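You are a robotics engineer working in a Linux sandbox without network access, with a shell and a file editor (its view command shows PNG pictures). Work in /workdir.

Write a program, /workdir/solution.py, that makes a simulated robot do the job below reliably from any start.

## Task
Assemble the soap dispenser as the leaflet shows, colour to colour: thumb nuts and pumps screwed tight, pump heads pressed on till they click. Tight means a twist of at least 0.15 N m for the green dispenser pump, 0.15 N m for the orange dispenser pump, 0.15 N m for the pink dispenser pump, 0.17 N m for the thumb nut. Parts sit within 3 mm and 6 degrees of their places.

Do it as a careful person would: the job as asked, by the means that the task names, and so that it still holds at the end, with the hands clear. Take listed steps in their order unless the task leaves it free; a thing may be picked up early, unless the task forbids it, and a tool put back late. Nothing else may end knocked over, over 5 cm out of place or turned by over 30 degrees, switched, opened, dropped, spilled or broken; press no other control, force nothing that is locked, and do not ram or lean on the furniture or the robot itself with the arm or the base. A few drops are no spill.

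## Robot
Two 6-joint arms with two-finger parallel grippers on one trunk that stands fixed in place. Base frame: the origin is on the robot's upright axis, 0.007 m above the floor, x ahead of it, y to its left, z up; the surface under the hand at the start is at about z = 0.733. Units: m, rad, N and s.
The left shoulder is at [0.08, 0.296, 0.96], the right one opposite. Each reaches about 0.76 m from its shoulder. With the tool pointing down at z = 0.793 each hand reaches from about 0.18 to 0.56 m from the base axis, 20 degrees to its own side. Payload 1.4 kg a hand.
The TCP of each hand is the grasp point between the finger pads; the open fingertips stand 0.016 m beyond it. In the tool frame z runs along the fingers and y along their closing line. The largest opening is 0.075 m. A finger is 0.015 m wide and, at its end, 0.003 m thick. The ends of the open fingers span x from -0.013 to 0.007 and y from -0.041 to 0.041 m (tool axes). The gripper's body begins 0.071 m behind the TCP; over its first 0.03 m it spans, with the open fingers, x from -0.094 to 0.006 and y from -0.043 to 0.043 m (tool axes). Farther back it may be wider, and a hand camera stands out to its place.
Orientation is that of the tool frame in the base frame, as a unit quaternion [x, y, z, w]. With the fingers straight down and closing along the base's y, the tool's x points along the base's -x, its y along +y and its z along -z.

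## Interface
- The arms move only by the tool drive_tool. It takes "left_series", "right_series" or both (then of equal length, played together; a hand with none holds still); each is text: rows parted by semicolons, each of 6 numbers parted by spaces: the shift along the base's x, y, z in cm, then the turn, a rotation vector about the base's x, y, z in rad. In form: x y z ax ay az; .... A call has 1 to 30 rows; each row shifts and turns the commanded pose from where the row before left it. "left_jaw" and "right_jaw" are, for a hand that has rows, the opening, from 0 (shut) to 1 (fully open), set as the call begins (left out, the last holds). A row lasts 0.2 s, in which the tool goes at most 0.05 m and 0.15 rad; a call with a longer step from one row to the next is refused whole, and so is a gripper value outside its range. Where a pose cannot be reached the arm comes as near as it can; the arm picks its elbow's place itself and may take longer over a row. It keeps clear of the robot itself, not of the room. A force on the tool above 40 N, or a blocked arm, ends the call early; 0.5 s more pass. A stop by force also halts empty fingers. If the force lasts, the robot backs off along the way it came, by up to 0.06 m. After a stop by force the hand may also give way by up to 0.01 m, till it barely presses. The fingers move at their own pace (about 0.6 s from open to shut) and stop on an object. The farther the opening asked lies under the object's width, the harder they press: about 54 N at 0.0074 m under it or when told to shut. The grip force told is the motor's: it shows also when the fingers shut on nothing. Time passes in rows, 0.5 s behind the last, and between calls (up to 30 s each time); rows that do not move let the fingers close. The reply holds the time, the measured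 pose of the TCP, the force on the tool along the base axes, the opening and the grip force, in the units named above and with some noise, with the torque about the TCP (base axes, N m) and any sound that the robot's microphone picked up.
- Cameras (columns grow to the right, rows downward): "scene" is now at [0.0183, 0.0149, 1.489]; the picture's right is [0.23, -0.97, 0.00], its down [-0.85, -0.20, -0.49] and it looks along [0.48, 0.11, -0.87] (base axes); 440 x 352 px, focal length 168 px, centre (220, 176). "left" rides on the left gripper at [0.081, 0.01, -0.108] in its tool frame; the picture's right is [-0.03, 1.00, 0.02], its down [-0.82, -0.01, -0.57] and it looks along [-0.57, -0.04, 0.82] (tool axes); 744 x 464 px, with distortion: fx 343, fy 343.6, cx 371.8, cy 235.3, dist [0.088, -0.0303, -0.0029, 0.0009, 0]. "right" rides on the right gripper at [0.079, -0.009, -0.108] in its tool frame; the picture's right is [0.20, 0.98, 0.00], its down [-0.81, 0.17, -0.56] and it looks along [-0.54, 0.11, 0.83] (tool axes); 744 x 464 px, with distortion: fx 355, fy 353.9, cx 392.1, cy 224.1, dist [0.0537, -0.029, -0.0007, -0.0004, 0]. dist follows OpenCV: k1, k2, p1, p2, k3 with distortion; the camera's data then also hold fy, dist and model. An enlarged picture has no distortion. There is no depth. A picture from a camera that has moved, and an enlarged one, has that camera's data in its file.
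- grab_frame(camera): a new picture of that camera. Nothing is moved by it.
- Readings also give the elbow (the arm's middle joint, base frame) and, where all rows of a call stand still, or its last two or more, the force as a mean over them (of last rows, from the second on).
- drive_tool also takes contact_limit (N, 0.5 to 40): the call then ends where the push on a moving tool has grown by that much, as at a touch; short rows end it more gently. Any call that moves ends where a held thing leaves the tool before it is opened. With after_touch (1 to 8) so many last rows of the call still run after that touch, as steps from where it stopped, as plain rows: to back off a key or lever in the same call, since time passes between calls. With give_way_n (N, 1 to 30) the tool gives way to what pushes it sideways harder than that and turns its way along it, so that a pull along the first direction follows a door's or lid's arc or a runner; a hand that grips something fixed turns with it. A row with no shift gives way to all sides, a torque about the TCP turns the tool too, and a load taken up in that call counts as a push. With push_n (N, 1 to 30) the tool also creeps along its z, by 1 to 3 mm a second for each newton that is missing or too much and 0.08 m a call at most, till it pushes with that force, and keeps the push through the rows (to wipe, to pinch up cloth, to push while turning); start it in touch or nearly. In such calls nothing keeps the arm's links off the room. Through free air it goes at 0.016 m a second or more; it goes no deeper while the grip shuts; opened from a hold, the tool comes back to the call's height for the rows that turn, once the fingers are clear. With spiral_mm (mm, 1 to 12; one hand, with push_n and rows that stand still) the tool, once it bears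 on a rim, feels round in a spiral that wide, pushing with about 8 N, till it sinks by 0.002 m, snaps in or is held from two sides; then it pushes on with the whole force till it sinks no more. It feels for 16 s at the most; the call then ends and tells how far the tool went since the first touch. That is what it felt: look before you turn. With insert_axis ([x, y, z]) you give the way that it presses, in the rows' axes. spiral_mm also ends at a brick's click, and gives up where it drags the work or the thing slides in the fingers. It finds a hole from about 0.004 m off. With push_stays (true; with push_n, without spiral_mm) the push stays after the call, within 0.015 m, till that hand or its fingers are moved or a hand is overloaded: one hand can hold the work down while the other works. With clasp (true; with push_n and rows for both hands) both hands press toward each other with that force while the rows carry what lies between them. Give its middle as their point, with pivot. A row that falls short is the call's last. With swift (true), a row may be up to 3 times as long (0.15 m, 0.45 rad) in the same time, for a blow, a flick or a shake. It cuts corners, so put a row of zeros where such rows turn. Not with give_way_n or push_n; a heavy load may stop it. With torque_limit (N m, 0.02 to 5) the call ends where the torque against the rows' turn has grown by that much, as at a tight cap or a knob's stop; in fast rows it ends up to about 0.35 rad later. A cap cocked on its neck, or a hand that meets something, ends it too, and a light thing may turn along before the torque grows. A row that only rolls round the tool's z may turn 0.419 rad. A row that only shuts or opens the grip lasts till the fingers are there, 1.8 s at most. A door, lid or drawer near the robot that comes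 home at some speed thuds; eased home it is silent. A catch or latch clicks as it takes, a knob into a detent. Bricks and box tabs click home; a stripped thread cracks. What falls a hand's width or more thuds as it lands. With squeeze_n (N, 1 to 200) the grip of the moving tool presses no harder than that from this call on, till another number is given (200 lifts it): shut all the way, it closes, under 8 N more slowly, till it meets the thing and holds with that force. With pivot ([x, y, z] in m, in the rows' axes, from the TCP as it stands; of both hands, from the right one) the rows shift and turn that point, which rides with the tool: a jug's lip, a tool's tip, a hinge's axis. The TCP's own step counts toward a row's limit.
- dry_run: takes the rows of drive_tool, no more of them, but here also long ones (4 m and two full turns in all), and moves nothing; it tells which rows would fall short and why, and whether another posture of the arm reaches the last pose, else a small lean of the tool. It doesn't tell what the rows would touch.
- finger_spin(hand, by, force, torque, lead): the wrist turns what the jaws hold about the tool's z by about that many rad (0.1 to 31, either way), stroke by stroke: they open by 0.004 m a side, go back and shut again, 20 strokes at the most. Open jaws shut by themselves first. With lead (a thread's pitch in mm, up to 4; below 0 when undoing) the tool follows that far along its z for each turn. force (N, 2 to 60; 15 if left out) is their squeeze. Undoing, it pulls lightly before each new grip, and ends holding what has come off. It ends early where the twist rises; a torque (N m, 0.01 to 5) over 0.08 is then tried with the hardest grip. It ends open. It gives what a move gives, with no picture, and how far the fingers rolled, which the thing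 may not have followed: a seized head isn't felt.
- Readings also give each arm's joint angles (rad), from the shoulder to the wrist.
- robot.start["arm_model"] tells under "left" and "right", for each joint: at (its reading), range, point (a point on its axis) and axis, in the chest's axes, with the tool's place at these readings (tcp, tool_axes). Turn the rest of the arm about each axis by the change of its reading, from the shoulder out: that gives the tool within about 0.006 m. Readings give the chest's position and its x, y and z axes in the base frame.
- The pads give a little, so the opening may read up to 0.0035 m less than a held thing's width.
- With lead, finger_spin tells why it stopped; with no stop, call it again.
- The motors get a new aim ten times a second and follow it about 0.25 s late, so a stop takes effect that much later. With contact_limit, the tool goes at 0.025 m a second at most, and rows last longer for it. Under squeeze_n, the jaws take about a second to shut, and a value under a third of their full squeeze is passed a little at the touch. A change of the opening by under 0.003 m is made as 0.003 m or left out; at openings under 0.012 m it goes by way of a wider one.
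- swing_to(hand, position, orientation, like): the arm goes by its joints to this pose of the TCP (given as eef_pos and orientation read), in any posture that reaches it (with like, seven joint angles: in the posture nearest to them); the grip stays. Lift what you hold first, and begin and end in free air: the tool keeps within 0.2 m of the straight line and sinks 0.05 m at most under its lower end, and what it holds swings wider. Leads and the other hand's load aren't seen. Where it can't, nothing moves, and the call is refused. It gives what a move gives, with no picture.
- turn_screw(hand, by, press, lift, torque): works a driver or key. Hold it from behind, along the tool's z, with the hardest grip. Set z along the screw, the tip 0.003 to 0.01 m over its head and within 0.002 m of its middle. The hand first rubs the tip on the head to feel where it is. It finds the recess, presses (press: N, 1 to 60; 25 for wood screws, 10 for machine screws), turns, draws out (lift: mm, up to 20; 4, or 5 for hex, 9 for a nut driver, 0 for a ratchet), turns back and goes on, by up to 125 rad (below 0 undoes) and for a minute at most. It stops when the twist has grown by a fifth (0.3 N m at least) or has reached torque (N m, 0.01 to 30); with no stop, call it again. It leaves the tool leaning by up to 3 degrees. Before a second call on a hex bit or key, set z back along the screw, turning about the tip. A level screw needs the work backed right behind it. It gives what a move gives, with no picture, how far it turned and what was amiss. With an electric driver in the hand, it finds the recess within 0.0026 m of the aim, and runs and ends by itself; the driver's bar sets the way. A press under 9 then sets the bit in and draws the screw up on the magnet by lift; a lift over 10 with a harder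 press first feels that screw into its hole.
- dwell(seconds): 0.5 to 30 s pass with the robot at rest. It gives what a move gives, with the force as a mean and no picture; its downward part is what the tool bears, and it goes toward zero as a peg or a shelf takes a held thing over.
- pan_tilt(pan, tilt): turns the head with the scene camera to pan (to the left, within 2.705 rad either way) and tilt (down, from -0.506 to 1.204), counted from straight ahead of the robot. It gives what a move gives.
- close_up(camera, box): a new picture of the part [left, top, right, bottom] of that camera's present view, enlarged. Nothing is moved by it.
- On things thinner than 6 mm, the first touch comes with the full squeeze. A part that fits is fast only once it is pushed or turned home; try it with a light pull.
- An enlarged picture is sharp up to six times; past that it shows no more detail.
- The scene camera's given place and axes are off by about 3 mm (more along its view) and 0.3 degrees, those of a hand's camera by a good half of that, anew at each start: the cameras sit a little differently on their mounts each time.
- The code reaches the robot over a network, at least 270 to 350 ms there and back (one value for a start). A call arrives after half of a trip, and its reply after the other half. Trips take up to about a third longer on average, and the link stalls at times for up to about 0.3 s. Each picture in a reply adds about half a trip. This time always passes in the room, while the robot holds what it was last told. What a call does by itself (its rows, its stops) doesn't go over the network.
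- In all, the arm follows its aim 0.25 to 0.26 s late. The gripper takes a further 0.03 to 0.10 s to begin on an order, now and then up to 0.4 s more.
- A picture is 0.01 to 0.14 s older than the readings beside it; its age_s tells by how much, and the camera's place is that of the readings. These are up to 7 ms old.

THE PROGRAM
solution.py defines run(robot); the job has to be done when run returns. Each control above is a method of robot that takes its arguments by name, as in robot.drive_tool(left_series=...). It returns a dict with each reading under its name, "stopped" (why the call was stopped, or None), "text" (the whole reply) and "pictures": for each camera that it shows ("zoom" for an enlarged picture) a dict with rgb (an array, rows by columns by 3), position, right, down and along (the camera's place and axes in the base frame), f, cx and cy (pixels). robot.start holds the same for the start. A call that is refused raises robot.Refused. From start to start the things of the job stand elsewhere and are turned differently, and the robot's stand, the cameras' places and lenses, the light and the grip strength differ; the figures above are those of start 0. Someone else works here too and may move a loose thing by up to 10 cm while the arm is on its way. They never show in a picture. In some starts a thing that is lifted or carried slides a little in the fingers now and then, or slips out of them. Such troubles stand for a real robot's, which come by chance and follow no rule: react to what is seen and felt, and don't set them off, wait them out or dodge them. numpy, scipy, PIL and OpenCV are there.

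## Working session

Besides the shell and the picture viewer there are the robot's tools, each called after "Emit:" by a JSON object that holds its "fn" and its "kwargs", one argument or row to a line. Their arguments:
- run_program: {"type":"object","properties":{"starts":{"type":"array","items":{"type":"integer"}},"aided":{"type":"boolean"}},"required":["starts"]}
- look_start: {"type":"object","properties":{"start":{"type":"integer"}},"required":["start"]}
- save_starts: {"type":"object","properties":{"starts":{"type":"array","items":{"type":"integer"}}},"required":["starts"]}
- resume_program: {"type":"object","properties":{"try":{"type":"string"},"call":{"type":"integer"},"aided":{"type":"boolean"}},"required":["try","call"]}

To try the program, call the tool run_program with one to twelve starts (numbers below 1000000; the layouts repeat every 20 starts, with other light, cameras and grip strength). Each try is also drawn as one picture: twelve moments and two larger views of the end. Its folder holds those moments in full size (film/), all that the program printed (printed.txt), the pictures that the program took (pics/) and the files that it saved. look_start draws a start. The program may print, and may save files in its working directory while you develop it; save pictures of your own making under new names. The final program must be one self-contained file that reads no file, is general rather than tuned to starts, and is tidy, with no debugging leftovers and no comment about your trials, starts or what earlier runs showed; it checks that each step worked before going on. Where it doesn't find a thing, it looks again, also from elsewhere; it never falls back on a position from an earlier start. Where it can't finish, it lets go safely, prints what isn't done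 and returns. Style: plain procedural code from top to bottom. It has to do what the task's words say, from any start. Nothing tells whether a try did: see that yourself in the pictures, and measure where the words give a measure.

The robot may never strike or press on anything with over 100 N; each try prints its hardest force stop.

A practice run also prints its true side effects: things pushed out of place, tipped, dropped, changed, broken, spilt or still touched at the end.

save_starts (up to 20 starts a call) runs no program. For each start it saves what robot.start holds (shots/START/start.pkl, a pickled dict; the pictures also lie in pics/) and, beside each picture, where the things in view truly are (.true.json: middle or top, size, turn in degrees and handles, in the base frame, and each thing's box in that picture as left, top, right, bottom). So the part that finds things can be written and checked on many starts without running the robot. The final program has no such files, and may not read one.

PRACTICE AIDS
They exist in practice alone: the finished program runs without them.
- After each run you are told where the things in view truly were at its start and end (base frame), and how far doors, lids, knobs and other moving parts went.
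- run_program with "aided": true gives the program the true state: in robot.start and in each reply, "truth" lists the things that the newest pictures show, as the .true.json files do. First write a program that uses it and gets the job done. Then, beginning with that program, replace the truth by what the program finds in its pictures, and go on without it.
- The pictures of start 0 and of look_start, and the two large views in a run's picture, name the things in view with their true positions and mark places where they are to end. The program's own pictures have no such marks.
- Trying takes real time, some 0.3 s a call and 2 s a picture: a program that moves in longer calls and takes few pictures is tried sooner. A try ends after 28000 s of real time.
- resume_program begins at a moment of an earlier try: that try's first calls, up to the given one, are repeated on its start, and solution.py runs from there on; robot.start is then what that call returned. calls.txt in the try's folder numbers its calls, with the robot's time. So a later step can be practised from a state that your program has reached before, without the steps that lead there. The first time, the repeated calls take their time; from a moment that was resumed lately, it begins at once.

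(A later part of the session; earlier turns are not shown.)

Emit:
{"fn": "run_program", "kwargs": {
  "starts": [21,22,24,26,28,30,34,35,37,38,39],
  "aided": true
}}

```text
start 21: the program ran to its end; ended at 157 s after 55 calls; force stops 0; side effects: none; picture: runs/017_start21/film.png
truly, at the start (base frame, m): green dispenser bottle middle [0.384, 0.16, 0.807], turned -179.0 degrees; orange dispenser bottle middle [0.38, -0.148, 0.807], turned -86.0 degrees; pink dispenser bottle middle [0.19, 0.138, 0.769], turned -53.0 degrees; lock bar middle [0.46, -0.091, 0.775], turned 145.0 degrees; green dispenser pump middle [0.626, -0.215, 0.807], turned 171.0 degrees; green pump head middle [0.432, -0.23, 0.769], turned -3.0 degrees; orange dispenser pump middle [0.68, -0.16, 0.807], turned -157.0 degrees; orange pump head middle [0.559, 0.016, 0.769], turned -134.0 degrees; pink dispenser pump middle [0.572, -0.27, 0.807], turned 117.0 degrees; pink pump head middle [0.283, -0.049, 0.769], turned 116.0 degrees; thumb nut middle [0.328, 0.108, 0.767], turned 82.0 degrees; thumb nut middle [0.564, -0.326, 0.767], turned 105.0 degrees; yellow t-shirt middle [0.317, 0.394, 0.774], its own corners (two of the hem, then the upper outer ends) [[0.26, 0.362, 0.748], [0.342, 0.321, 0.748], [0.383, 0.324, 0.748], [0.227, 0.42, 0.748]], the middle of its top edge [0.401, 0.451, 0.748], 20% lying open; dispenser holder middle [0.511, -0.028, 0.808], turned -44.0 degrees; dispenser board middle [0.474, -0.066, 0.779], turned -44.0 degrees; dispenser leaflet middle [0.67, 0.211, 0.879], turned -45.0 degrees
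truly, at the end (base frame, m): green dispenser bottle middle [0.384, 0.16, 0.807], turned -179.0 degrees; orange dispenser bottle middle [0.38, -0.148, 0.807], turned -86.0 degrees; pink dispenser bottle middle [0.19, 0.138, 0.769], turned -53.0 degrees; lock bar middle [0.46, -0.091, 0.775], turned 145.0 degrees; green dispenser pump middle [0.626, -0.215, 0.807], turned 171.0 degrees; green pump head middle [0.432, -0.23, 0.769], turned -3.0 degrees; orange dispenser pump middle [0.68, -0.16, 0.807], turned -157.0 degrees; orange pump head middle [0.559, 0.016, 0.769], turned -134.0 degrees; pink dispenser pump middle [0.572, -0.27, 0.807], turned 117.0 degrees; pink pump head middle [0.283, -0.049, 0.769], turned 116.0 degrees; thumb nut middle [0.328, 0.108, 0.767], turned 82.0 degrees; thumb nut middle [0.564, -0.326, 0.767], turned 105.0 degrees; dispenser holder middle [0.511, -0.028, 0.808], turned -44.0 degrees; dispenser board middle [0.474, -0.066, 0.779], turned -44.0 degrees; yellow t-shirt middle [0.317, 0.394, 0.774], its own corners (two of the hem, then the upper outer ends) [[0.26, 0.362, 0.748], [0.342, 0.321, 0.748], [0.383, 0.324, 0.748], [0.227, 0.42, 0.748]], the middle of its top edge [0.401, 0.451, 0.748], 20% lying open; dispenser leaflet middle [0.67, 0.211, 0.879], turned -45.0 degrees

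start 22: the program ran to its end; ended at 171 s after 71 calls; force stops 0; side effects: none; picture: runs/017_start22/film.png
truly, at the start (base frame, m): green dispenser bottle middle [0.397, 0.272, 0.814], turned 87.0 degrees; orange dispenser bottle middle [0.334, 0.14, 0.814], turned 79.0 degrees; pink dispenser bottle middle [0.394, 0.181, 0.814], turned 152.0 degrees; lock bar middle [0.416, -0.041, 0.779], turned 128.0 degrees; green dispenser pump middle [0.651, -0.143, 0.813], turned -173.0 degrees; green pump head middle [0.263, 0.18, 0.773], turned -71.0 degrees; orange dispenser pump middle [0.522, -0.243, 0.813], turned -94.0 degrees; orange pump head middle [0.328, -0.014, 0.773], turned -3.0 degrees; pink dispenser pump middle [0.586, -0.193, 0.813], turned -168.0 degrees; pink pump head middle [0.302, -0.073, 0.773], turned 23.0 degrees; thumb nut middle [0.579, 0.087, 0.761], turned -51.0 degrees; thumb nut middle [0.419, -0.181, 0.771], turned 148.0 degrees; dispenser holder middle [0.492, 0.019, 0.815], turned -52.0 degrees; dispenser board middle [0.448, -0.016, 0.784], turned -52.0 degrees; yellow t-shirt middle [0.354, 0.462, 0.777], its own corners (two of the hem, then the upper outer ends) [[0.293, 0.437, 0.751], [0.37, 0.386, 0.751], [0.41, 0.383, 0.751], [0.269, 0.499, 0.751]], the middle of its top edge [0.445, 0.507, 0.751], 20% lying open; dispenser leaflet middle [0.711, 0.159, 0.882], turned -57.0 degrees
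truly, at the end (base frame, m): green dispenser bottle middle [0.397, 0.272, 0.814], turned 87.0 degrees; orange dispenser bottle middle [0.334, 0.14, 0.814], turned 79.0 degrees; pink dispenser bottle middle [0.394, 0.181, 0.814], turned 152.0 degrees; lock bar middle [0.416, -0.041, 0.779], turned 128.0 degrees; green dispenser pump middle [0.651, -0.143, 0.813], turned -173.0 degrees; green pump head middle [0.263, 0.18, 0.773], turned -71.0 degrees; orange dispenser pump middle [0.522, -0.243, 0.813], turned -94.0 degrees; orange pump head middle [0.328, -0.014, 0.773], turned -3.0 degrees; pink dispenser pump middle [0.586, -0.193, 0.813], turned -168.0 degrees; pink pump head middle [0.302, -0.073, 0.773], turned 23.0 degrees; thumb nut middle [0.579, 0.087, 0.761], turned -51.0 degrees; thumb nut middle [0.419, -0.181, 0.771], turned 148.0 degrees; dispenser holder middle [0.492, 0.019, 0.815], turned -52.0 degrees; dispenser board middle [0.448, -0.016, 0.784], turned -52.0 degrees; dispenser leaflet middle [0.711, 0.159, 0.882], turned -57.0 degrees; yellow t-shirt middle [0.354, 0.462, 0.777], its own corners (two of the hem, then the upper outer ends) [[0.293, 0.437, 0.751], [0.37, 0.386, 0.751], [0.41, 0.383, 0.751], [0.269, 0.499, 0.751]], the middle of its top edge [0.445, 0.507, 0.751], 20% lying open
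truly, parts that move: lock of locker twenty-six turns from 0 (shut) to 90 (open) degrees: 16.9 at the start, 16.9 to 16.9 on the way, 16.9 at the end; third right guest lockers door turns from 0 (shut) to 105 (open) degrees: 0 at the start, 0 to 0 on the way, 0 at the end

start 24: the program ran to its end; ended at 204 s after 94 calls; force stops 0; side effects: none; picture: runs/017_start24/film.png
truly, at the start (base frame, m): green dispenser bottle middle [0.304, 0.095, 0.809], turned -36.0 degrees; orange dispenser bottle middle [0.512, 0.271, 0.766], turned -42.0 degrees; pink dispenser bottle middle [0.328, -0.02, 0.809], turned 151.0 degrees; lock bar middle [0.504, -0.054, 0.776], turned 136.0 degrees; green pump head middle [0.413, -0.093, 0.77], turned -125.0 degrees; orange dispenser pump middle [0.685, -0.175, 0.808], turned 67.0 degrees; orange pump head middle [0.373, 0.077, 0.77], turned -64.0 degrees; pink pump head middle [0.355, 0.141, 0.77], turned 154.0 degrees; thumb nut middle [0.379, -0.05, 0.768], turned 82.0 degrees; thumb nut middle [0.549, -0.228, 0.768], turned -125.0 degrees; yellow t-shirt middle [0.371, 0.433, 0.775], its own corners (two of the hem, then the upper outer ends) [[0.315, 0.401, 0.749], [0.397, 0.361, 0.749], [0.438, 0.364, 0.749], [0.282, 0.459, 0.749]], the middle of its top edge [0.455, 0.491, 0.749], 20% lying open; dispenser holder middle [0.568, 0.012, 0.81], turned -44.0 degrees; dispenser board middle [0.531, -0.026, 0.78], turned -44.0 degrees
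truly, at the end (base frame, m): green dispenser bottle middle [0.304, 0.095, 0.809], turned -36.0 degrees; orange dispenser bottle middle [0.512, 0.271, 0.766], turned -42.0 degrees; pink dispenser bottle middle [0.328, -0.02, 0.809], turned 151.0 degrees; lock bar middle [0.504, -0.054, 0.776], turned 136.0 degrees; green dispenser pump middle [0.631, -0.231, 0.808], turned -102.0 degrees; green pump head middle [0.504, -0.132, 0.77], turned -133.0 degrees; orange pump head middle [0.373, 0.077, 0.77], turned -64.0 degrees; pink pump head middle [0.355, 0.141, 0.77], turned 154.0 degrees; thumb nut middle [0.379, -0.05, 0.768], turned 82.0 degrees; thumb nut middle [0.549, -0.228, 0.768], turned -125.0 degrees; dispenser board middle [0.531, -0.026, 0.78], turned -44.0 degrees; dispenser holder middle [0.568, 0.012, 0.81], turned -44.0 degrees; yellow t-shirt middle [0.371, 0.433, 0.775], its own corners (two of the hem, then the upper outer ends) [[0.315, 0.401, 0.749], [0.397, 0.361, 0.749], [0.438, 0.364, 0.749], [0.282, 0.459, 0.749]], the middle of its top edge [0.455, 0.491, 0.749], 20% lying open; key of locker twenty-six middle [0.129, 0.54, 0.789], turned -44.0 degrees; lock of locker twenty-six middle [0.142, 0.552, 0.789], turned to 8.9 degrees (shut 0.0, open 90.0); third right guest lockers door middle [0.085, 0.634, 0.716], turned to 0.0 degrees (shut 0.0, open 105.0)
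truly, parts that move: third right guest lockers door turns from 0 (shut) to 105 (open) degrees: 0 at the start, 0 to 0 on the way, 0 at the end; lock of locker twenty-six turns from 0 (shut) to 90 (open) degrees: 8.9 at the start, 8.9 to 8.9 on the way, 8.9 at the end

start 26: the program ran to its end; ended at 248 s after 108 calls; force stops 0; side effects: none; picture: runs/017_start26/film.png
truly, at the start (base frame, m): green dispenser bottle middle [0.206, 0.145, 0.804], turned -3.0 degrees; orange dispenser bottle middle [0.52, 0.186, 0.804], turned -103.0 degrees; pink dispenser bottle middle [0.61, 0.075, 0.804], turned 145.0 degrees; lock bar middle [0.429, 0.025, 0.769], turned 138.0 degrees; green dispenser pump middle [0.601, -0.117, 0.803], turned 21.0 degrees; green pump head middle [0.569, 0.143, 0.764], turned 86.0 degrees; orange dispenser pump middle [0.54, -0.171, 0.803], turned 85.0 degrees; orange pump head middle [0.282, 0.105, 0.764], turned 62.0 degrees; pink dispenser pump middle [0.662, -0.063, 0.803], turned -23.0 degrees; pink pump head middle [0.422, 0.268, 0.764], turned -170.0 degrees; thumb nut middle [0.335, -0.07, 0.751], turned 135.0 degrees; thumb nut middle [0.538, -0.102, 0.761], turned -125.0 degrees; dispenser holder middle [0.493, 0.088, 0.805], turned -48.0 degrees; dispenser board middle [0.452, 0.051, 0.774], turned -48.0 degrees; yellow t-shirt middle [0.327, 0.521, 0.767], its own corners (two of the hem, then the upper outer ends) [[0.268, 0.492, 0.741], [0.347, 0.446, 0.741], [0.388, 0.446, 0.741], [0.239, 0.553, 0.741]], the middle of its top edge [0.415, 0.572, 0.741], 20% lying open; dispenser leaflet middle [0.702, 0.24, 0.872], turned -48.0 degrees
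truly, at the end (base frame, m): green dispenser bottle middle [0.19, 0.144, 0.804], turned 2.0 degrees; orange dispenser bottle middle [0.52, 0.186, 0.804], turned -103.0 degrees; pink dispenser bottle middle [0.61, 0.075, 0.804], turned 145.0 degrees; lock bar middle [0.429, 0.025, 0.769], turned 138.0 degrees; green dispenser pump middle [0.601, -0.117, 0.803], turned 21.0 degrees; green pump head middle [0.569, 0.143, 0.764], turned 86.0 degrees; orange dispenser pump middle [0.54, -0.171, 0.803], turned 85.0 degrees; orange pump head middle [0.296, 0.187, 0.764], turned 81.0 degrees; pink dispenser pump middle [0.662, -0.063, 0.803], turned -23.0 degrees; pink pump head middle [0.422, 0.268, 0.764], turned -170.0 degrees; thumb nut middle [0.335, -0.07, 0.751], turned 135.0 degrees; thumb nut middle [0.538, -0.102, 0.761], turned -125.0 degrees; dispenser board middle [0.452, 0.051, 0.774], turned -48.0 degrees; dispenser holder middle [0.493, 0.088, 0.805], turned -48.0 degrees; yellow t-shirt middle [0.327, 0.521, 0.768], its own corners (two of the hem, then the upper outer ends) [[0.268, 0.492, 0.741], [0.347, 0.446, 0.741], [0.388, 0.446, 0.741], [0.239, 0.553, 0.741]], the middle of its top edge [0.415, 0.572, 0.741], 20% lying open
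truly, parts that move: lock of locker twenty-six turns from 0 (shut) to 90 (open) degrees: 54.7 at the start, 54.7 to 54.7 on the way, 54.7 at the end; third right guest lockers door turns from 0 (shut) to 105 (open) degrees: 0 at the start, 0 to 0 on the way, 0 at the end

start 28: the program ran to its end; ended at 169 s after 70 calls; force stops 0; side effects: none; picture: runs/017_start28/film.png
truly, at the start (base frame, m): green dispenser bottle middle [0.259, 0.181, 0.81], turned -36.0 degrees; orange dispenser bottle middle [0.369, 0.277, 0.81], turned 22.0 degrees; pink dispenser bottle middle [0.322, 0.403, 0.766], turned 138.0 degrees; lock bar middle [0.445, 0.041, 0.776], turned 134.0 degrees; green dispenser pump middle [0.572, -0.145, 0.81], turned -178.0 degrees; green pump head middle [0.398, -0.052, 0.771], turned -63.0 degrees; orange dispenser pump middle [0.678, -0.024, 0.81], turned 3.0 degrees; orange pump head middle [0.249, 0.066, 0.771], turned -70.0 degrees; pink dispenser pump middle [0.625, -0.085, 0.81], turned 82.0 degrees; pink pump head middle [0.482, 0.225, 0.771], turned -118.0 degrees; thumb nut middle [0.546, -0.199, 0.768], turned -66.0 degrees; thumb nut middle [0.671, 0.05, 0.768], turned 179.0 degrees; dispenser holder middle [0.495, 0.103, 0.811], turned -41.0 degrees; dispenser board middle [0.458, 0.061, 0.781], turned -41.0 degrees; dispenser leaflet middle [0.586, 0.347, 0.88], turned -41.0 degrees; yellow t-shirt middle [0.277, 0.513, 0.775], its own corners (two of the hem, then the upper outer ends) [[0.222, 0.478, 0.749], [0.306, 0.441, 0.749], [0.348, 0.448, 0.748], [0.186, 0.534, 0.748]], the middle of its top edge [0.358, 0.574, 0.749], 20% lying open
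truly, at the end (base frame, m): green dispenser bottle middle [0.259, 0.181, 0.81], turned -36.0 degrees; orange dispenser bottle middle [0.369, 0.277, 0.81], turned 22.0 degrees; pink dispenser bottle middle [0.322, 0.403, 0.766], turned 138.0 degrees; lock bar middle [0.445, 0.041, 0.776], turned 134.0 degrees; green dispenser pump middle [0.572, -0.145, 0.81], turned -178.0 degrees; green pump head middle [0.398, -0.052, 0.771], turned -63.0 degrees; orange dispenser pump middle [0.678, -0.024, 0.81], turned 3.0 degrees; orange pump head middle [0.249, 0.066, 0.771], turned -70.0 degrees; pink dispenser pump middle [0.625, -0.085, 0.81], turned 82.0 degrees; pink pump head middle [0.482, 0.225, 0.771], turned -118.0 degrees; thumb nut middle [0.546, -0.199, 0.768], turned -66.0 degrees; thumb nut middle [0.671, 0.05, 0.768], turned 179.0 degrees; dispenser board middle [0.458, 0.061, 0.781], turned -41.0 degrees; yellow t-shirt middle [0.277, 0.513, 0.775], its own corners (two of the hem, then the upper outer ends) [[0.222, 0.478, 0.749], [0.306, 0.441, 0.749], [0.348, 0.448, 0.748], [0.186, 0.534, 0.748]], the middle of its top edge [0.358, 0.574, 0.749], 20% lying open; dispenser holder middle [0.495, 0.103, 0.811], turned -41.0 degrees; dispenser leaflet middle [0.586, 0.347, 0.88], turned -41.0 degrees
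truly, parts that move: lock of locker twenty-six turns from 0 (shut) to 90 (open) degrees: 40.7 at the start, 40.7 to 40.7 on the way, 40.7 at the end

start 30: the program ran to its end; ended at 363 s after 151 calls; force stops 0; side effects: none; picture: runs/017_start30/film.png
truly, at the start (base frame, m): green dispenser bottle middle [0.218, 0.043, 0.804], turned -146.0 degrees; orange dispenser bottle middle [0.283, 0.213, 0.804], turned -114.0 degrees; pink dispenser bottle middle [0.352, 0.22, 0.804], turned 34.0 degrees; lock bar middle [0.396, -0.045, 0.772], turned 131.0 degrees; green dispenser pump middle [0.621, -0.128, 0.804], turned -160.0 degrees; green pump head middle [0.533, 0.039, 0.766], turned -22.0 degrees; orange dispenser pump middle [0.564, -0.178, 0.804], turned -57.0 degrees; pink dispenser pump middle [0.506, -0.229, 0.804], turned 145.0 degrees; pink pump head middle [0.477, 0.104, 0.766], turned 152.0 degrees; thumb nut middle [0.384, -0.209, 0.757], turned -179.0 degrees; thumb nut middle [0.589, -0.083, 0.764], turned 71.0 degrees; dispenser holder middle [0.465, 0.014, 0.805], turned -49.0 degrees; dispenser board middle [0.425, -0.02, 0.776], turned -49.0 degrees; dispenser leaflet middle [0.608, 0.199, 0.877], turned -51.0 degrees; yellow t-shirt middle [0.304, 0.451, 0.772], its own corners (two of the hem, then the upper outer ends) [[0.245, 0.423, 0.746], [0.324, 0.377, 0.746], [0.365, 0.376, 0.745], [0.217, 0.484, 0.745]], the middle of its top edge [0.393, 0.501, 0.746], 20% lying open
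truly, at the end (base frame, m): green dispenser bottle middle [0.218, 0.043, 0.804], turned -146.0 degrees; orange dispenser bottle middle [0.283, 0.213, 0.804], turned -114.0 degrees; pink dispenser bottle middle [0.352, 0.22, 0.804], turned 34.0 degrees; lock bar middle [0.396, -0.045, 0.772], turned 131.0 degrees; green dispenser pump middle [0.621, -0.128, 0.804], turned -160.0 degrees; green pump head middle [0.533, 0.039, 0.766], turned -22.0 degrees; orange dispenser pump middle [0.564, -0.178, 0.804], turned -57.0 degrees; pink dispenser pump middle [0.506, -0.229, 0.804], turned 145.0 degrees; pink pump head middle [0.477, 0.104, 0.766], turned 152.0 degrees; thumb nut middle [0.384, -0.209, 0.757], turned -179.0 degrees; thumb nut middle [0.589, -0.083, 0.764], turned 71.0 degrees; dispenser board middle [0.425, -0.02, 0.776], turned -49.0 degrees; dispenser holder middle [0.465, 0.014, 0.805], turned -49.0 degrees; yellow t-shirt middle [0.304, 0.451, 0.772], its own corners (two of the hem, then the upper outer ends) [[0.245, 0.423, 0.746], [0.324, 0.377, 0.746], [0.365, 0.376, 0.745], [0.217, 0.484, 0.745]], the middle of its top edge [0.393, 0.501, 0.746], 20% lying open; dispenser leaflet middle [0.608, 0.199, 0.877], turned -51.0 degrees; third right guest lockers door middle [0.036, 0.675, 0.712], turned to 0.0 degrees (shut 0.0, open 105.0)
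truly, parts that move: lock of locker twenty-six turns from 0 (shut) to 90 (open) degrees: 53.5 at the start, 53.5 to 53.5 on the way, 53.5 at the end; third right guest lockers door turns from 0 (shut) to 105 (open) degrees: 0 at the start, 0 to 0 on the way, 0 at the end

start 34: the program ran to its end; ended at 175 s after 75 calls; force stops 0; side effects: none; picture: runs/017_start34/film.png
truly, at the start (base frame, m): green dispenser bottle middle [0.426, 0.379, 0.77], turned 36.0 degrees; orange dispenser bottle middle [0.376, 0.215, 0.807], turned 23.0 degrees; pink dispenser bottle middle [0.236, 0.229, 0.807], turned -91.0 degrees; lock bar middle [0.415, 0.015, 0.775], turned 136.0 degrees; green dispenser pump middle [0.514, -0.162, 0.807], turned 154.0 degrees; green pump head middle [0.403, -0.071, 0.77], turned 135.0 degrees; orange dispenser pump middle [0.573, -0.115, 0.807], turned 71.0 degrees; orange pump head middle [0.287, 0.189, 0.77], turned -40.0 degrees; pink dispenser pump middle [0.632, -0.068, 0.807], turned -129.0 degrees; pink pump head middle [0.503, 0.218, 0.758], turned -27.0 degrees; thumb nut middle [0.596, 0.104, 0.761], turned 144.0 degrees; thumb nut middle [0.557, -0.077, 0.768], turned 149.0 degrees; dispenser holder middle [0.486, 0.08, 0.808], turned -52.0 degrees; dispenser board middle [0.445, 0.048, 0.78], turned -52.0 degrees; yellow t-shirt middle [0.35, 0.525, 0.776], its own corners (two of the hem, then the upper outer ends) [[0.289, 0.501, 0.75], [0.366, 0.45, 0.75], [0.407, 0.447, 0.749], [0.265, 0.563, 0.749]], the middle of its top edge [0.441, 0.571, 0.75], 20% lying open; dispenser leaflet middle [0.654, 0.289, 0.881], turned -58.0 degrees
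truly, at the end (base frame, m): green dispenser bottle middle [0.426, 0.379, 0.77], turned 36.0 degrees; orange dispenser bottle middle [0.376, 0.215, 0.807], turned 23.0 degrees; pink dispenser bottle middle [0.236, 0.229, 0.807], turned -91.0 degrees; lock bar middle [0.415, 0.015, 0.775], turned 136.0 degrees; green dispenser pump middle [0.514, -0.162, 0.807], turned 154.0 degrees; green pump head middle [0.403, -0.071, 0.77], turned 135.0 degrees; orange dispenser pump middle [0.573, -0.115, 0.807], turned 71.0 degrees; orange pump head middle [0.287, 0.189, 0.77], turned -40.0 degrees; pink dispenser pump middle [0.632, -0.068, 0.807], turned -129.0 degrees; pink pump head middle [0.503, 0.218, 0.758], turned -27.0 degrees; thumb nut middle [0.596, 0.104, 0.761], turned 144.0 degrees; thumb nut middle [0.557, -0.077, 0.768], turned 149.0 degrees; dispenser holder middle [0.486, 0.08, 0.808], turned -52.0 degrees; dispenser board middle [0.445, 0.048, 0.78], turned -52.0 degrees; dispenser leaflet middle [0.654, 0.289, 0.881], turned -58.0 degrees
truly, parts that move: lock of locker twenty-six turns from 0 (shut) to 90 (open) degrees: 71.8 at the start, 71.8 to 71.8 on the way, 71.8 at the end; third right guest lockers door turns from 0 (shut) to 105 (open) degrees: 0 at the start, 0 to 0 on the way, 0 at the end

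start 35: the program ran to its end; ended at 167 s after 71 calls; force stops 0; side effects: none; picture: runs/017_start35/film.png
truly, at the start (base frame, m): green dispenser bottle middle [0.38, 0.264, 0.8], turned 14.0 degrees; orange dispenser bottle middle [0.372, 0.379, 0.8], turned 63.0 degrees; pink dispenser bottle middle [0.476, 0.325, 0.8], turned -165.0 degrees; lock bar middle [0.461, 0.101, 0.767], turned -47.0 degrees; green dispenser pump middle [0.635, -0.03, 0.799], turned 25.0 degrees; green pump head middle [0.604, 0.201, 0.762], turned 69.0 degrees; orange dispenser pump middle [0.577, -0.083, 0.799], turned -79.0 degrees; orange pump head middle [0.263, 0.228, 0.762], turned 20.0 degrees; pink dispenser pump middle [0.692, 0.022, 0.799], turned 8.0 degrees; pink pump head middle [0.275, 0.159, 0.762], turned -100.0 degrees; thumb nut middle [0.454, -0.067, 0.752], turned 154.0 degrees; thumb nut middle [0.652, 0.109, 0.759], turned 88.0 degrees; dispenser holder middle [0.529, 0.163, 0.801], turned -47.0 degrees; dispenser board middle [0.49, 0.127, 0.771], turned -47.0 degrees; yellow t-shirt middle [0.358, 0.596, 0.767], its own corners (two of the hem, then the upper outer ends) [[0.299, 0.566, 0.74], [0.379, 0.521, 0.74], [0.42, 0.522, 0.74], [0.27, 0.626, 0.74]], the middle of its top edge [0.445, 0.648, 0.74], 20% lying open
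truly, at the end (base frame, m): green dispenser bottle middle [0.38, 0.264, 0.8], turned 14.0 degrees; orange dispenser bottle middle [0.372, 0.379, 0.8], turned 63.0 degrees; pink dispenser bottle middle [0.476, 0.325, 0.8], turned -165.0 degrees; lock bar middle [0.461, 0.101, 0.767], turned -47.0 degrees; green pump head middle [0.604, 0.201, 0.762], turned 69.0 degrees; orange dispenser pump middle [0.577, -0.083, 0.799], turned -79.0 degrees; orange pump head middle [0.263, 0.228, 0.762], turned 20.0 degrees; pink dispenser pump middle [0.692, 0.022, 0.799], turned 8.0 degrees; pink pump head middle [0.275, 0.159, 0.762], turned -100.0 degrees; thumb nut middle [0.454, -0.067, 0.752], turned 154.0 degrees; thumb nut middle [0.694, 0.075, 0.759], turned 91.0 degrees; dispenser board middle [0.49, 0.127, 0.771], turned -47.0 degrees; dispenser holder middle [0.529, 0.163, 0.801], turned -47.0 degrees
truly, parts that move: lock of locker twenty-six turns from 0 (shut) to 90 (open) degrees: 46.9 at the start, 46.9 to 46.9 on the way, 46.9 at the end

start 37: the program ran to its end; ended at 184 s after 77 calls; force stops 0; side effects: none; picture: runs/017_start37/film.png
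truly, at the start (base frame, m): green dispenser bottle middle [0.442, 0.282, 0.802], turned 58.0 degrees; orange dispenser bottle middle [0.228, 0.239, 0.802], turned -175.0 degrees; pink dispenser bottle middle [0.212, 0.152, 0.802], turned 153.0 degrees; lock bar middle [0.426, 0.071, 0.769], turned 128.0 degrees; green dispenser pump middle [0.66, -0.011, 0.801], turned -1.0 degrees; green pump head middle [0.587, 0.129, 0.764], turned -73.0 degrees; orange dispenser pump middle [0.607, -0.067, 0.801], turned -170.0 degrees; orange pump head middle [0.248, 0.296, 0.751], turned -97.0 degrees; pink dispenser pump middle [0.555, -0.122, 0.801], turned 17.0 degrees; pink pump head middle [0.525, 0.246, 0.75], turned 161.0 degrees; thumb nut middle [0.418, -0.052, 0.761], turned -124.0 degrees; thumb nut middle [0.523, -0.086, 0.761], turned 30.0 degrees; dispenser holder middle [0.491, 0.117, 0.803], turned -44.0 degrees; dispenser board middle [0.455, 0.079, 0.773], turned -44.0 degrees; yellow t-shirt middle [0.292, 0.537, 0.769], its own corners (two of the hem, then the upper outer ends) [[0.236, 0.504, 0.743], [0.319, 0.465, 0.743], [0.359, 0.468, 0.742], [0.203, 0.562, 0.742]], the middle of its top edge [0.376, 0.595, 0.743], 20% lying open; dispenser leaflet middle [0.64, 0.324, 0.874], turned -42.0 degrees
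truly, at the end (base frame, m): green dispenser bottle middle [0.442, 0.282, 0.802], turned 58.0 degrees; orange dispenser bottle middle [0.228, 0.239, 0.802], turned -175.0 degrees; pink dispenser bottle middle [0.212, 0.152, 0.802], turned 153.0 degrees; lock bar middle [0.426, 0.071, 0.769], turned 128.0 degrees; green dispenser pump middle [0.66, -0.011, 0.801], turned -1.0 degrees; green pump head middle [0.587, 0.129, 0.764], turned -73.0 degrees; orange dispenser pump middle [0.607, -0.067, 0.801], turned -170.0 degrees; orange pump head middle [0.248, 0.296, 0.751], turned -97.0 degrees; pink dispenser pump middle [0.555, -0.122, 0.801], turned 17.0 degrees; pink pump head middle [0.525, 0.246, 0.75], turned 161.0 degrees; thumb nut middle [0.418, -0.052, 0.761], turned -124.0 degrees; thumb nut middle [0.523, -0.086, 0.761], turned 30.0 degrees; dispenser board middle [0.455, 0.079, 0.773], turned -44.0 degrees; dispenser holder middle [0.491, 0.117, 0.803], turned -44.0 degrees; dispenser leaflet middle [0.64, 0.324, 0.874], turned -42.0 degrees
truly, parts that move: lock of locker twenty-six turns from 0 (shut) to 90 (open) degrees: 74.9 at the start, 74.9 to 74.9 on the way, 74.9 at the end

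start 38: the program ran to its end; ended at 122 s after 55 calls; force stops 0; side effects: none; picture: runs/017_start38/film.png
truly, at the start (base frame, m): green dispenser bottle middle [0.482, 0.133, 0.791], turned -90.0 degrees; orange dispenser bottle middle [0.676, -0.082, 0.791], turned 36.0 degrees; pink dispenser bottle middle [0.298, 0.023, 0.791], turned 101.0 degrees; lock bar middle [0.498, -0.113, 0.759], turned 128.0 degrees; green dispenser pump middle [0.577, -0.284, 0.79], turned -71.0 degrees; green pump head middle [0.357, 0.188, 0.742], turned 28.0 degrees; orange dispenser pump middle [0.653, -0.25, 0.79], turned -52.0 degrees; orange pump head middle [0.342, -0.114, 0.74], turned -71.0 degrees; pink dispenser pump middle [0.711, -0.204, 0.79], turned -52.0 degrees; pink pump head middle [0.312, -0.075, 0.742], turned 26.0 degrees; thumb nut middle [0.393, -0.085, 0.752], turned 168.0 degrees; thumb nut middle [0.591, -0.361, 0.752], turned 145.0 degrees; dispenser board middle [0.527, -0.09, 0.763], turned -52.0 degrees; dispenser holder middle [0.566, -0.058, 0.792], turned -52.0 degrees; yellow t-shirt middle [0.429, 0.387, 0.76], its own corners (two of the hem, then the upper outer ends) [[0.369, 0.362, 0.734], [0.445, 0.311, 0.734], [0.486, 0.309, 0.733], [0.344, 0.424, 0.733]], the middle of its top edge [0.52, 0.432, 0.734], 20% lying open
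truly, at the end (base frame, m): green dispenser bottle middle [0.482, 0.133, 0.791], turned -90.0 degrees; orange dispenser bottle middle [0.676, -0.082, 0.791], turned 36.0 degrees; pink dispenser bottle middle [0.298, 0.023, 0.791], turned 101.0 degrees; lock bar middle [0.498, -0.113, 0.759], turned 128.0 degrees; green dispenser pump middle [0.577, -0.284, 0.79], turned -71.0 degrees; green pump head middle [0.357, 0.188, 0.742], turned 28.0 degrees; orange dispenser pump middle [0.653, -0.25, 0.79], turned -52.0 degrees; orange pump head middle [0.342, -0.114, 0.74], turned -71.0 degrees; pink dispenser pump middle [0.711, -0.204, 0.79], turned -52.0 degrees; pink pump head middle [0.312, -0.075, 0.742], turned 26.0 degrees; thumb nut middle [0.393, -0.085, 0.752], turned 168.0 degrees; thumb nut middle [0.591, -0.361, 0.752], turned 145.0 degrees; dispenser board middle [0.527, -0.09, 0.763], turned -52.0 degrees; dispenser holder middle [0.566, -0.058, 0.792], turned -52.0 degrees

start 39: the program ran to its end; ended at 191 s after 78 calls; force stops 0; side effects: none; picture: runs/017_start39/film.png
truly, at the start (base frame, m): green dispenser bottle middle [0.275, 0.15, 0.803], turned 118.0 degrees; orange dispenser bottle middle [0.4, 0.168, 0.803], turned 18.0 degrees; pink dispenser bottle middle [0.563, 0.1, 0.771], turned 47.0 degrees; lock bar middle [0.37, -0.002, 0.771], turned 141.0 degrees; green dispenser pump middle [0.482, -0.198, 0.803], turned -46.0 degrees; green pump head middle [0.232, 0.222, 0.766], turned -78.0 degrees; orange dispenser pump middle [0.591, -0.092, 0.803], turned -104.0 degrees; orange pump head middle [0.292, -0.055, 0.766], turned 1.0 degrees; pink dispenser pump middle [0.537, -0.145, 0.803], turned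 -57.0 degrees; pink pump head middle [0.211, 0.013, 0.766], turned 178.0 degrees; thumb nut middle [0.356, -0.138, 0.763], turned 9.0 degrees; thumb nut middle [0.387, -0.171, 0.763], turned -17.0 degrees; dispenser board middle [0.391, 0.005, 0.775], turned -46.0 degrees; dispenser holder middle [0.429, 0.042, 0.804], turned -46.0 degrees; dispenser leaflet middle [0.606, 0.26, 0.876], turned -52.0 degrees; yellow t-shirt middle [0.247, 0.47, 0.771], its own corners (two of the hem, then the upper outer ends) [[0.189, 0.439, 0.745], [0.27, 0.397, 0.745], [0.311, 0.398, 0.744], [0.158, 0.499, 0.744]], the middle of its top edge [0.333, 0.525, 0.745], 20% lying open
truly, at the end (base frame, m): green dispenser bottle middle [0.275, 0.15, 0.803], turned 118.0 degrees; orange dispenser bottle middle [0.4, 0.168, 0.803], turned 18.0 degrees; pink dispenser bottle middle [0.563, 0.1, 0.771], turned 47.0 degrees; lock bar middle [0.37, -0.002, 0.771], turned 141.0 degrees; green dispenser pump middle [0.482, -0.198, 0.803], turned -46.0 degrees; green pump head middle [0.232, 0.222, 0.766], turned -78.0 degrees; orange pump head middle [0.292, -0.055, 0.766], turned 1.0 degrees; pink dispenser pump middle [0.537, -0.145, 0.803], turned -57.0 degrees; pink pump head middle [0.211, 0.013, 0.766], turned 178.0 degrees; thumb nut middle [0.356, -0.138, 0.763], turned 9.0 degrees; thumb nut middle [0.387, -0.171, 0.763], turned -17.0 degrees; dispenser board middle [0.391, 0.005, 0.775], turned -46.0 degrees; dispenser holder middle [0.429, 0.042, 0.804], turned -46.0 degrees; yellow t-shirt middle [0.247, 0.47, 0.771], its own corners (two of the hem, then the upper outer ends) [[0.189, 0.439, 0.745], [0.27, 0.397, 0.745], [0.311, 0.398, 0.744], [0.158, 0.499, 0.744]], the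 middle of its top edge [0.333, 0.525, 0.745], 20% lying open
truly, parts that move: lock of locker twenty-six turns from 0 (shut) to 90 (open) degrees: 86.2 at the start, 86.2 to 86.2 on the way, 86.2 at the end
```

```bash
cd /workdir && wc -l src/*.py exp/*.py tools/*.py && ls runs
```

```text
   139 src/a_kin.py
   130 src/b_model.py
   249 src/c_vis.py
   469 src/d_arm.py
   188 src/e_plan.py
   426 src/f_find.py
   116 src/g_hand.py
    40 exp/dev0.py
    69 exp/dev1.py
    34 exp/e1.py
    61 exp/e2.py
    52 exp/e3.py
    14 exp/e4.py
    71 exp/e5.py
    29 exp/e6.py
    24 exp/e7.py
    12 exp/e8.py
    76 tools/ba.py
    26 tools/dv.py
     8 tools/lay.py
     6 tools/ld.py
    13 tools/mont.py
    24 tools/ortho.py
    18 tools/t1.py
     9 tools/t2.py
    19 tools/t3.py
    28 tools/t4.py
    26 tools/t5.py
  2376 total
002_start0
003_start0
005_start0
006_start0
006_start14
006_start18
006_start2
007_start18
007_start2
008_start0
009_start0
010_start0
011_start0
011_start11
012_start0
013_start11
014_start0
014_start11
014_start16
015_start0
016_start25
017_start21
017_start22
017_start24
017_start26
017_start28
017_start30
017_start34
017_start35
017_start37
017_start38
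017_start39
```

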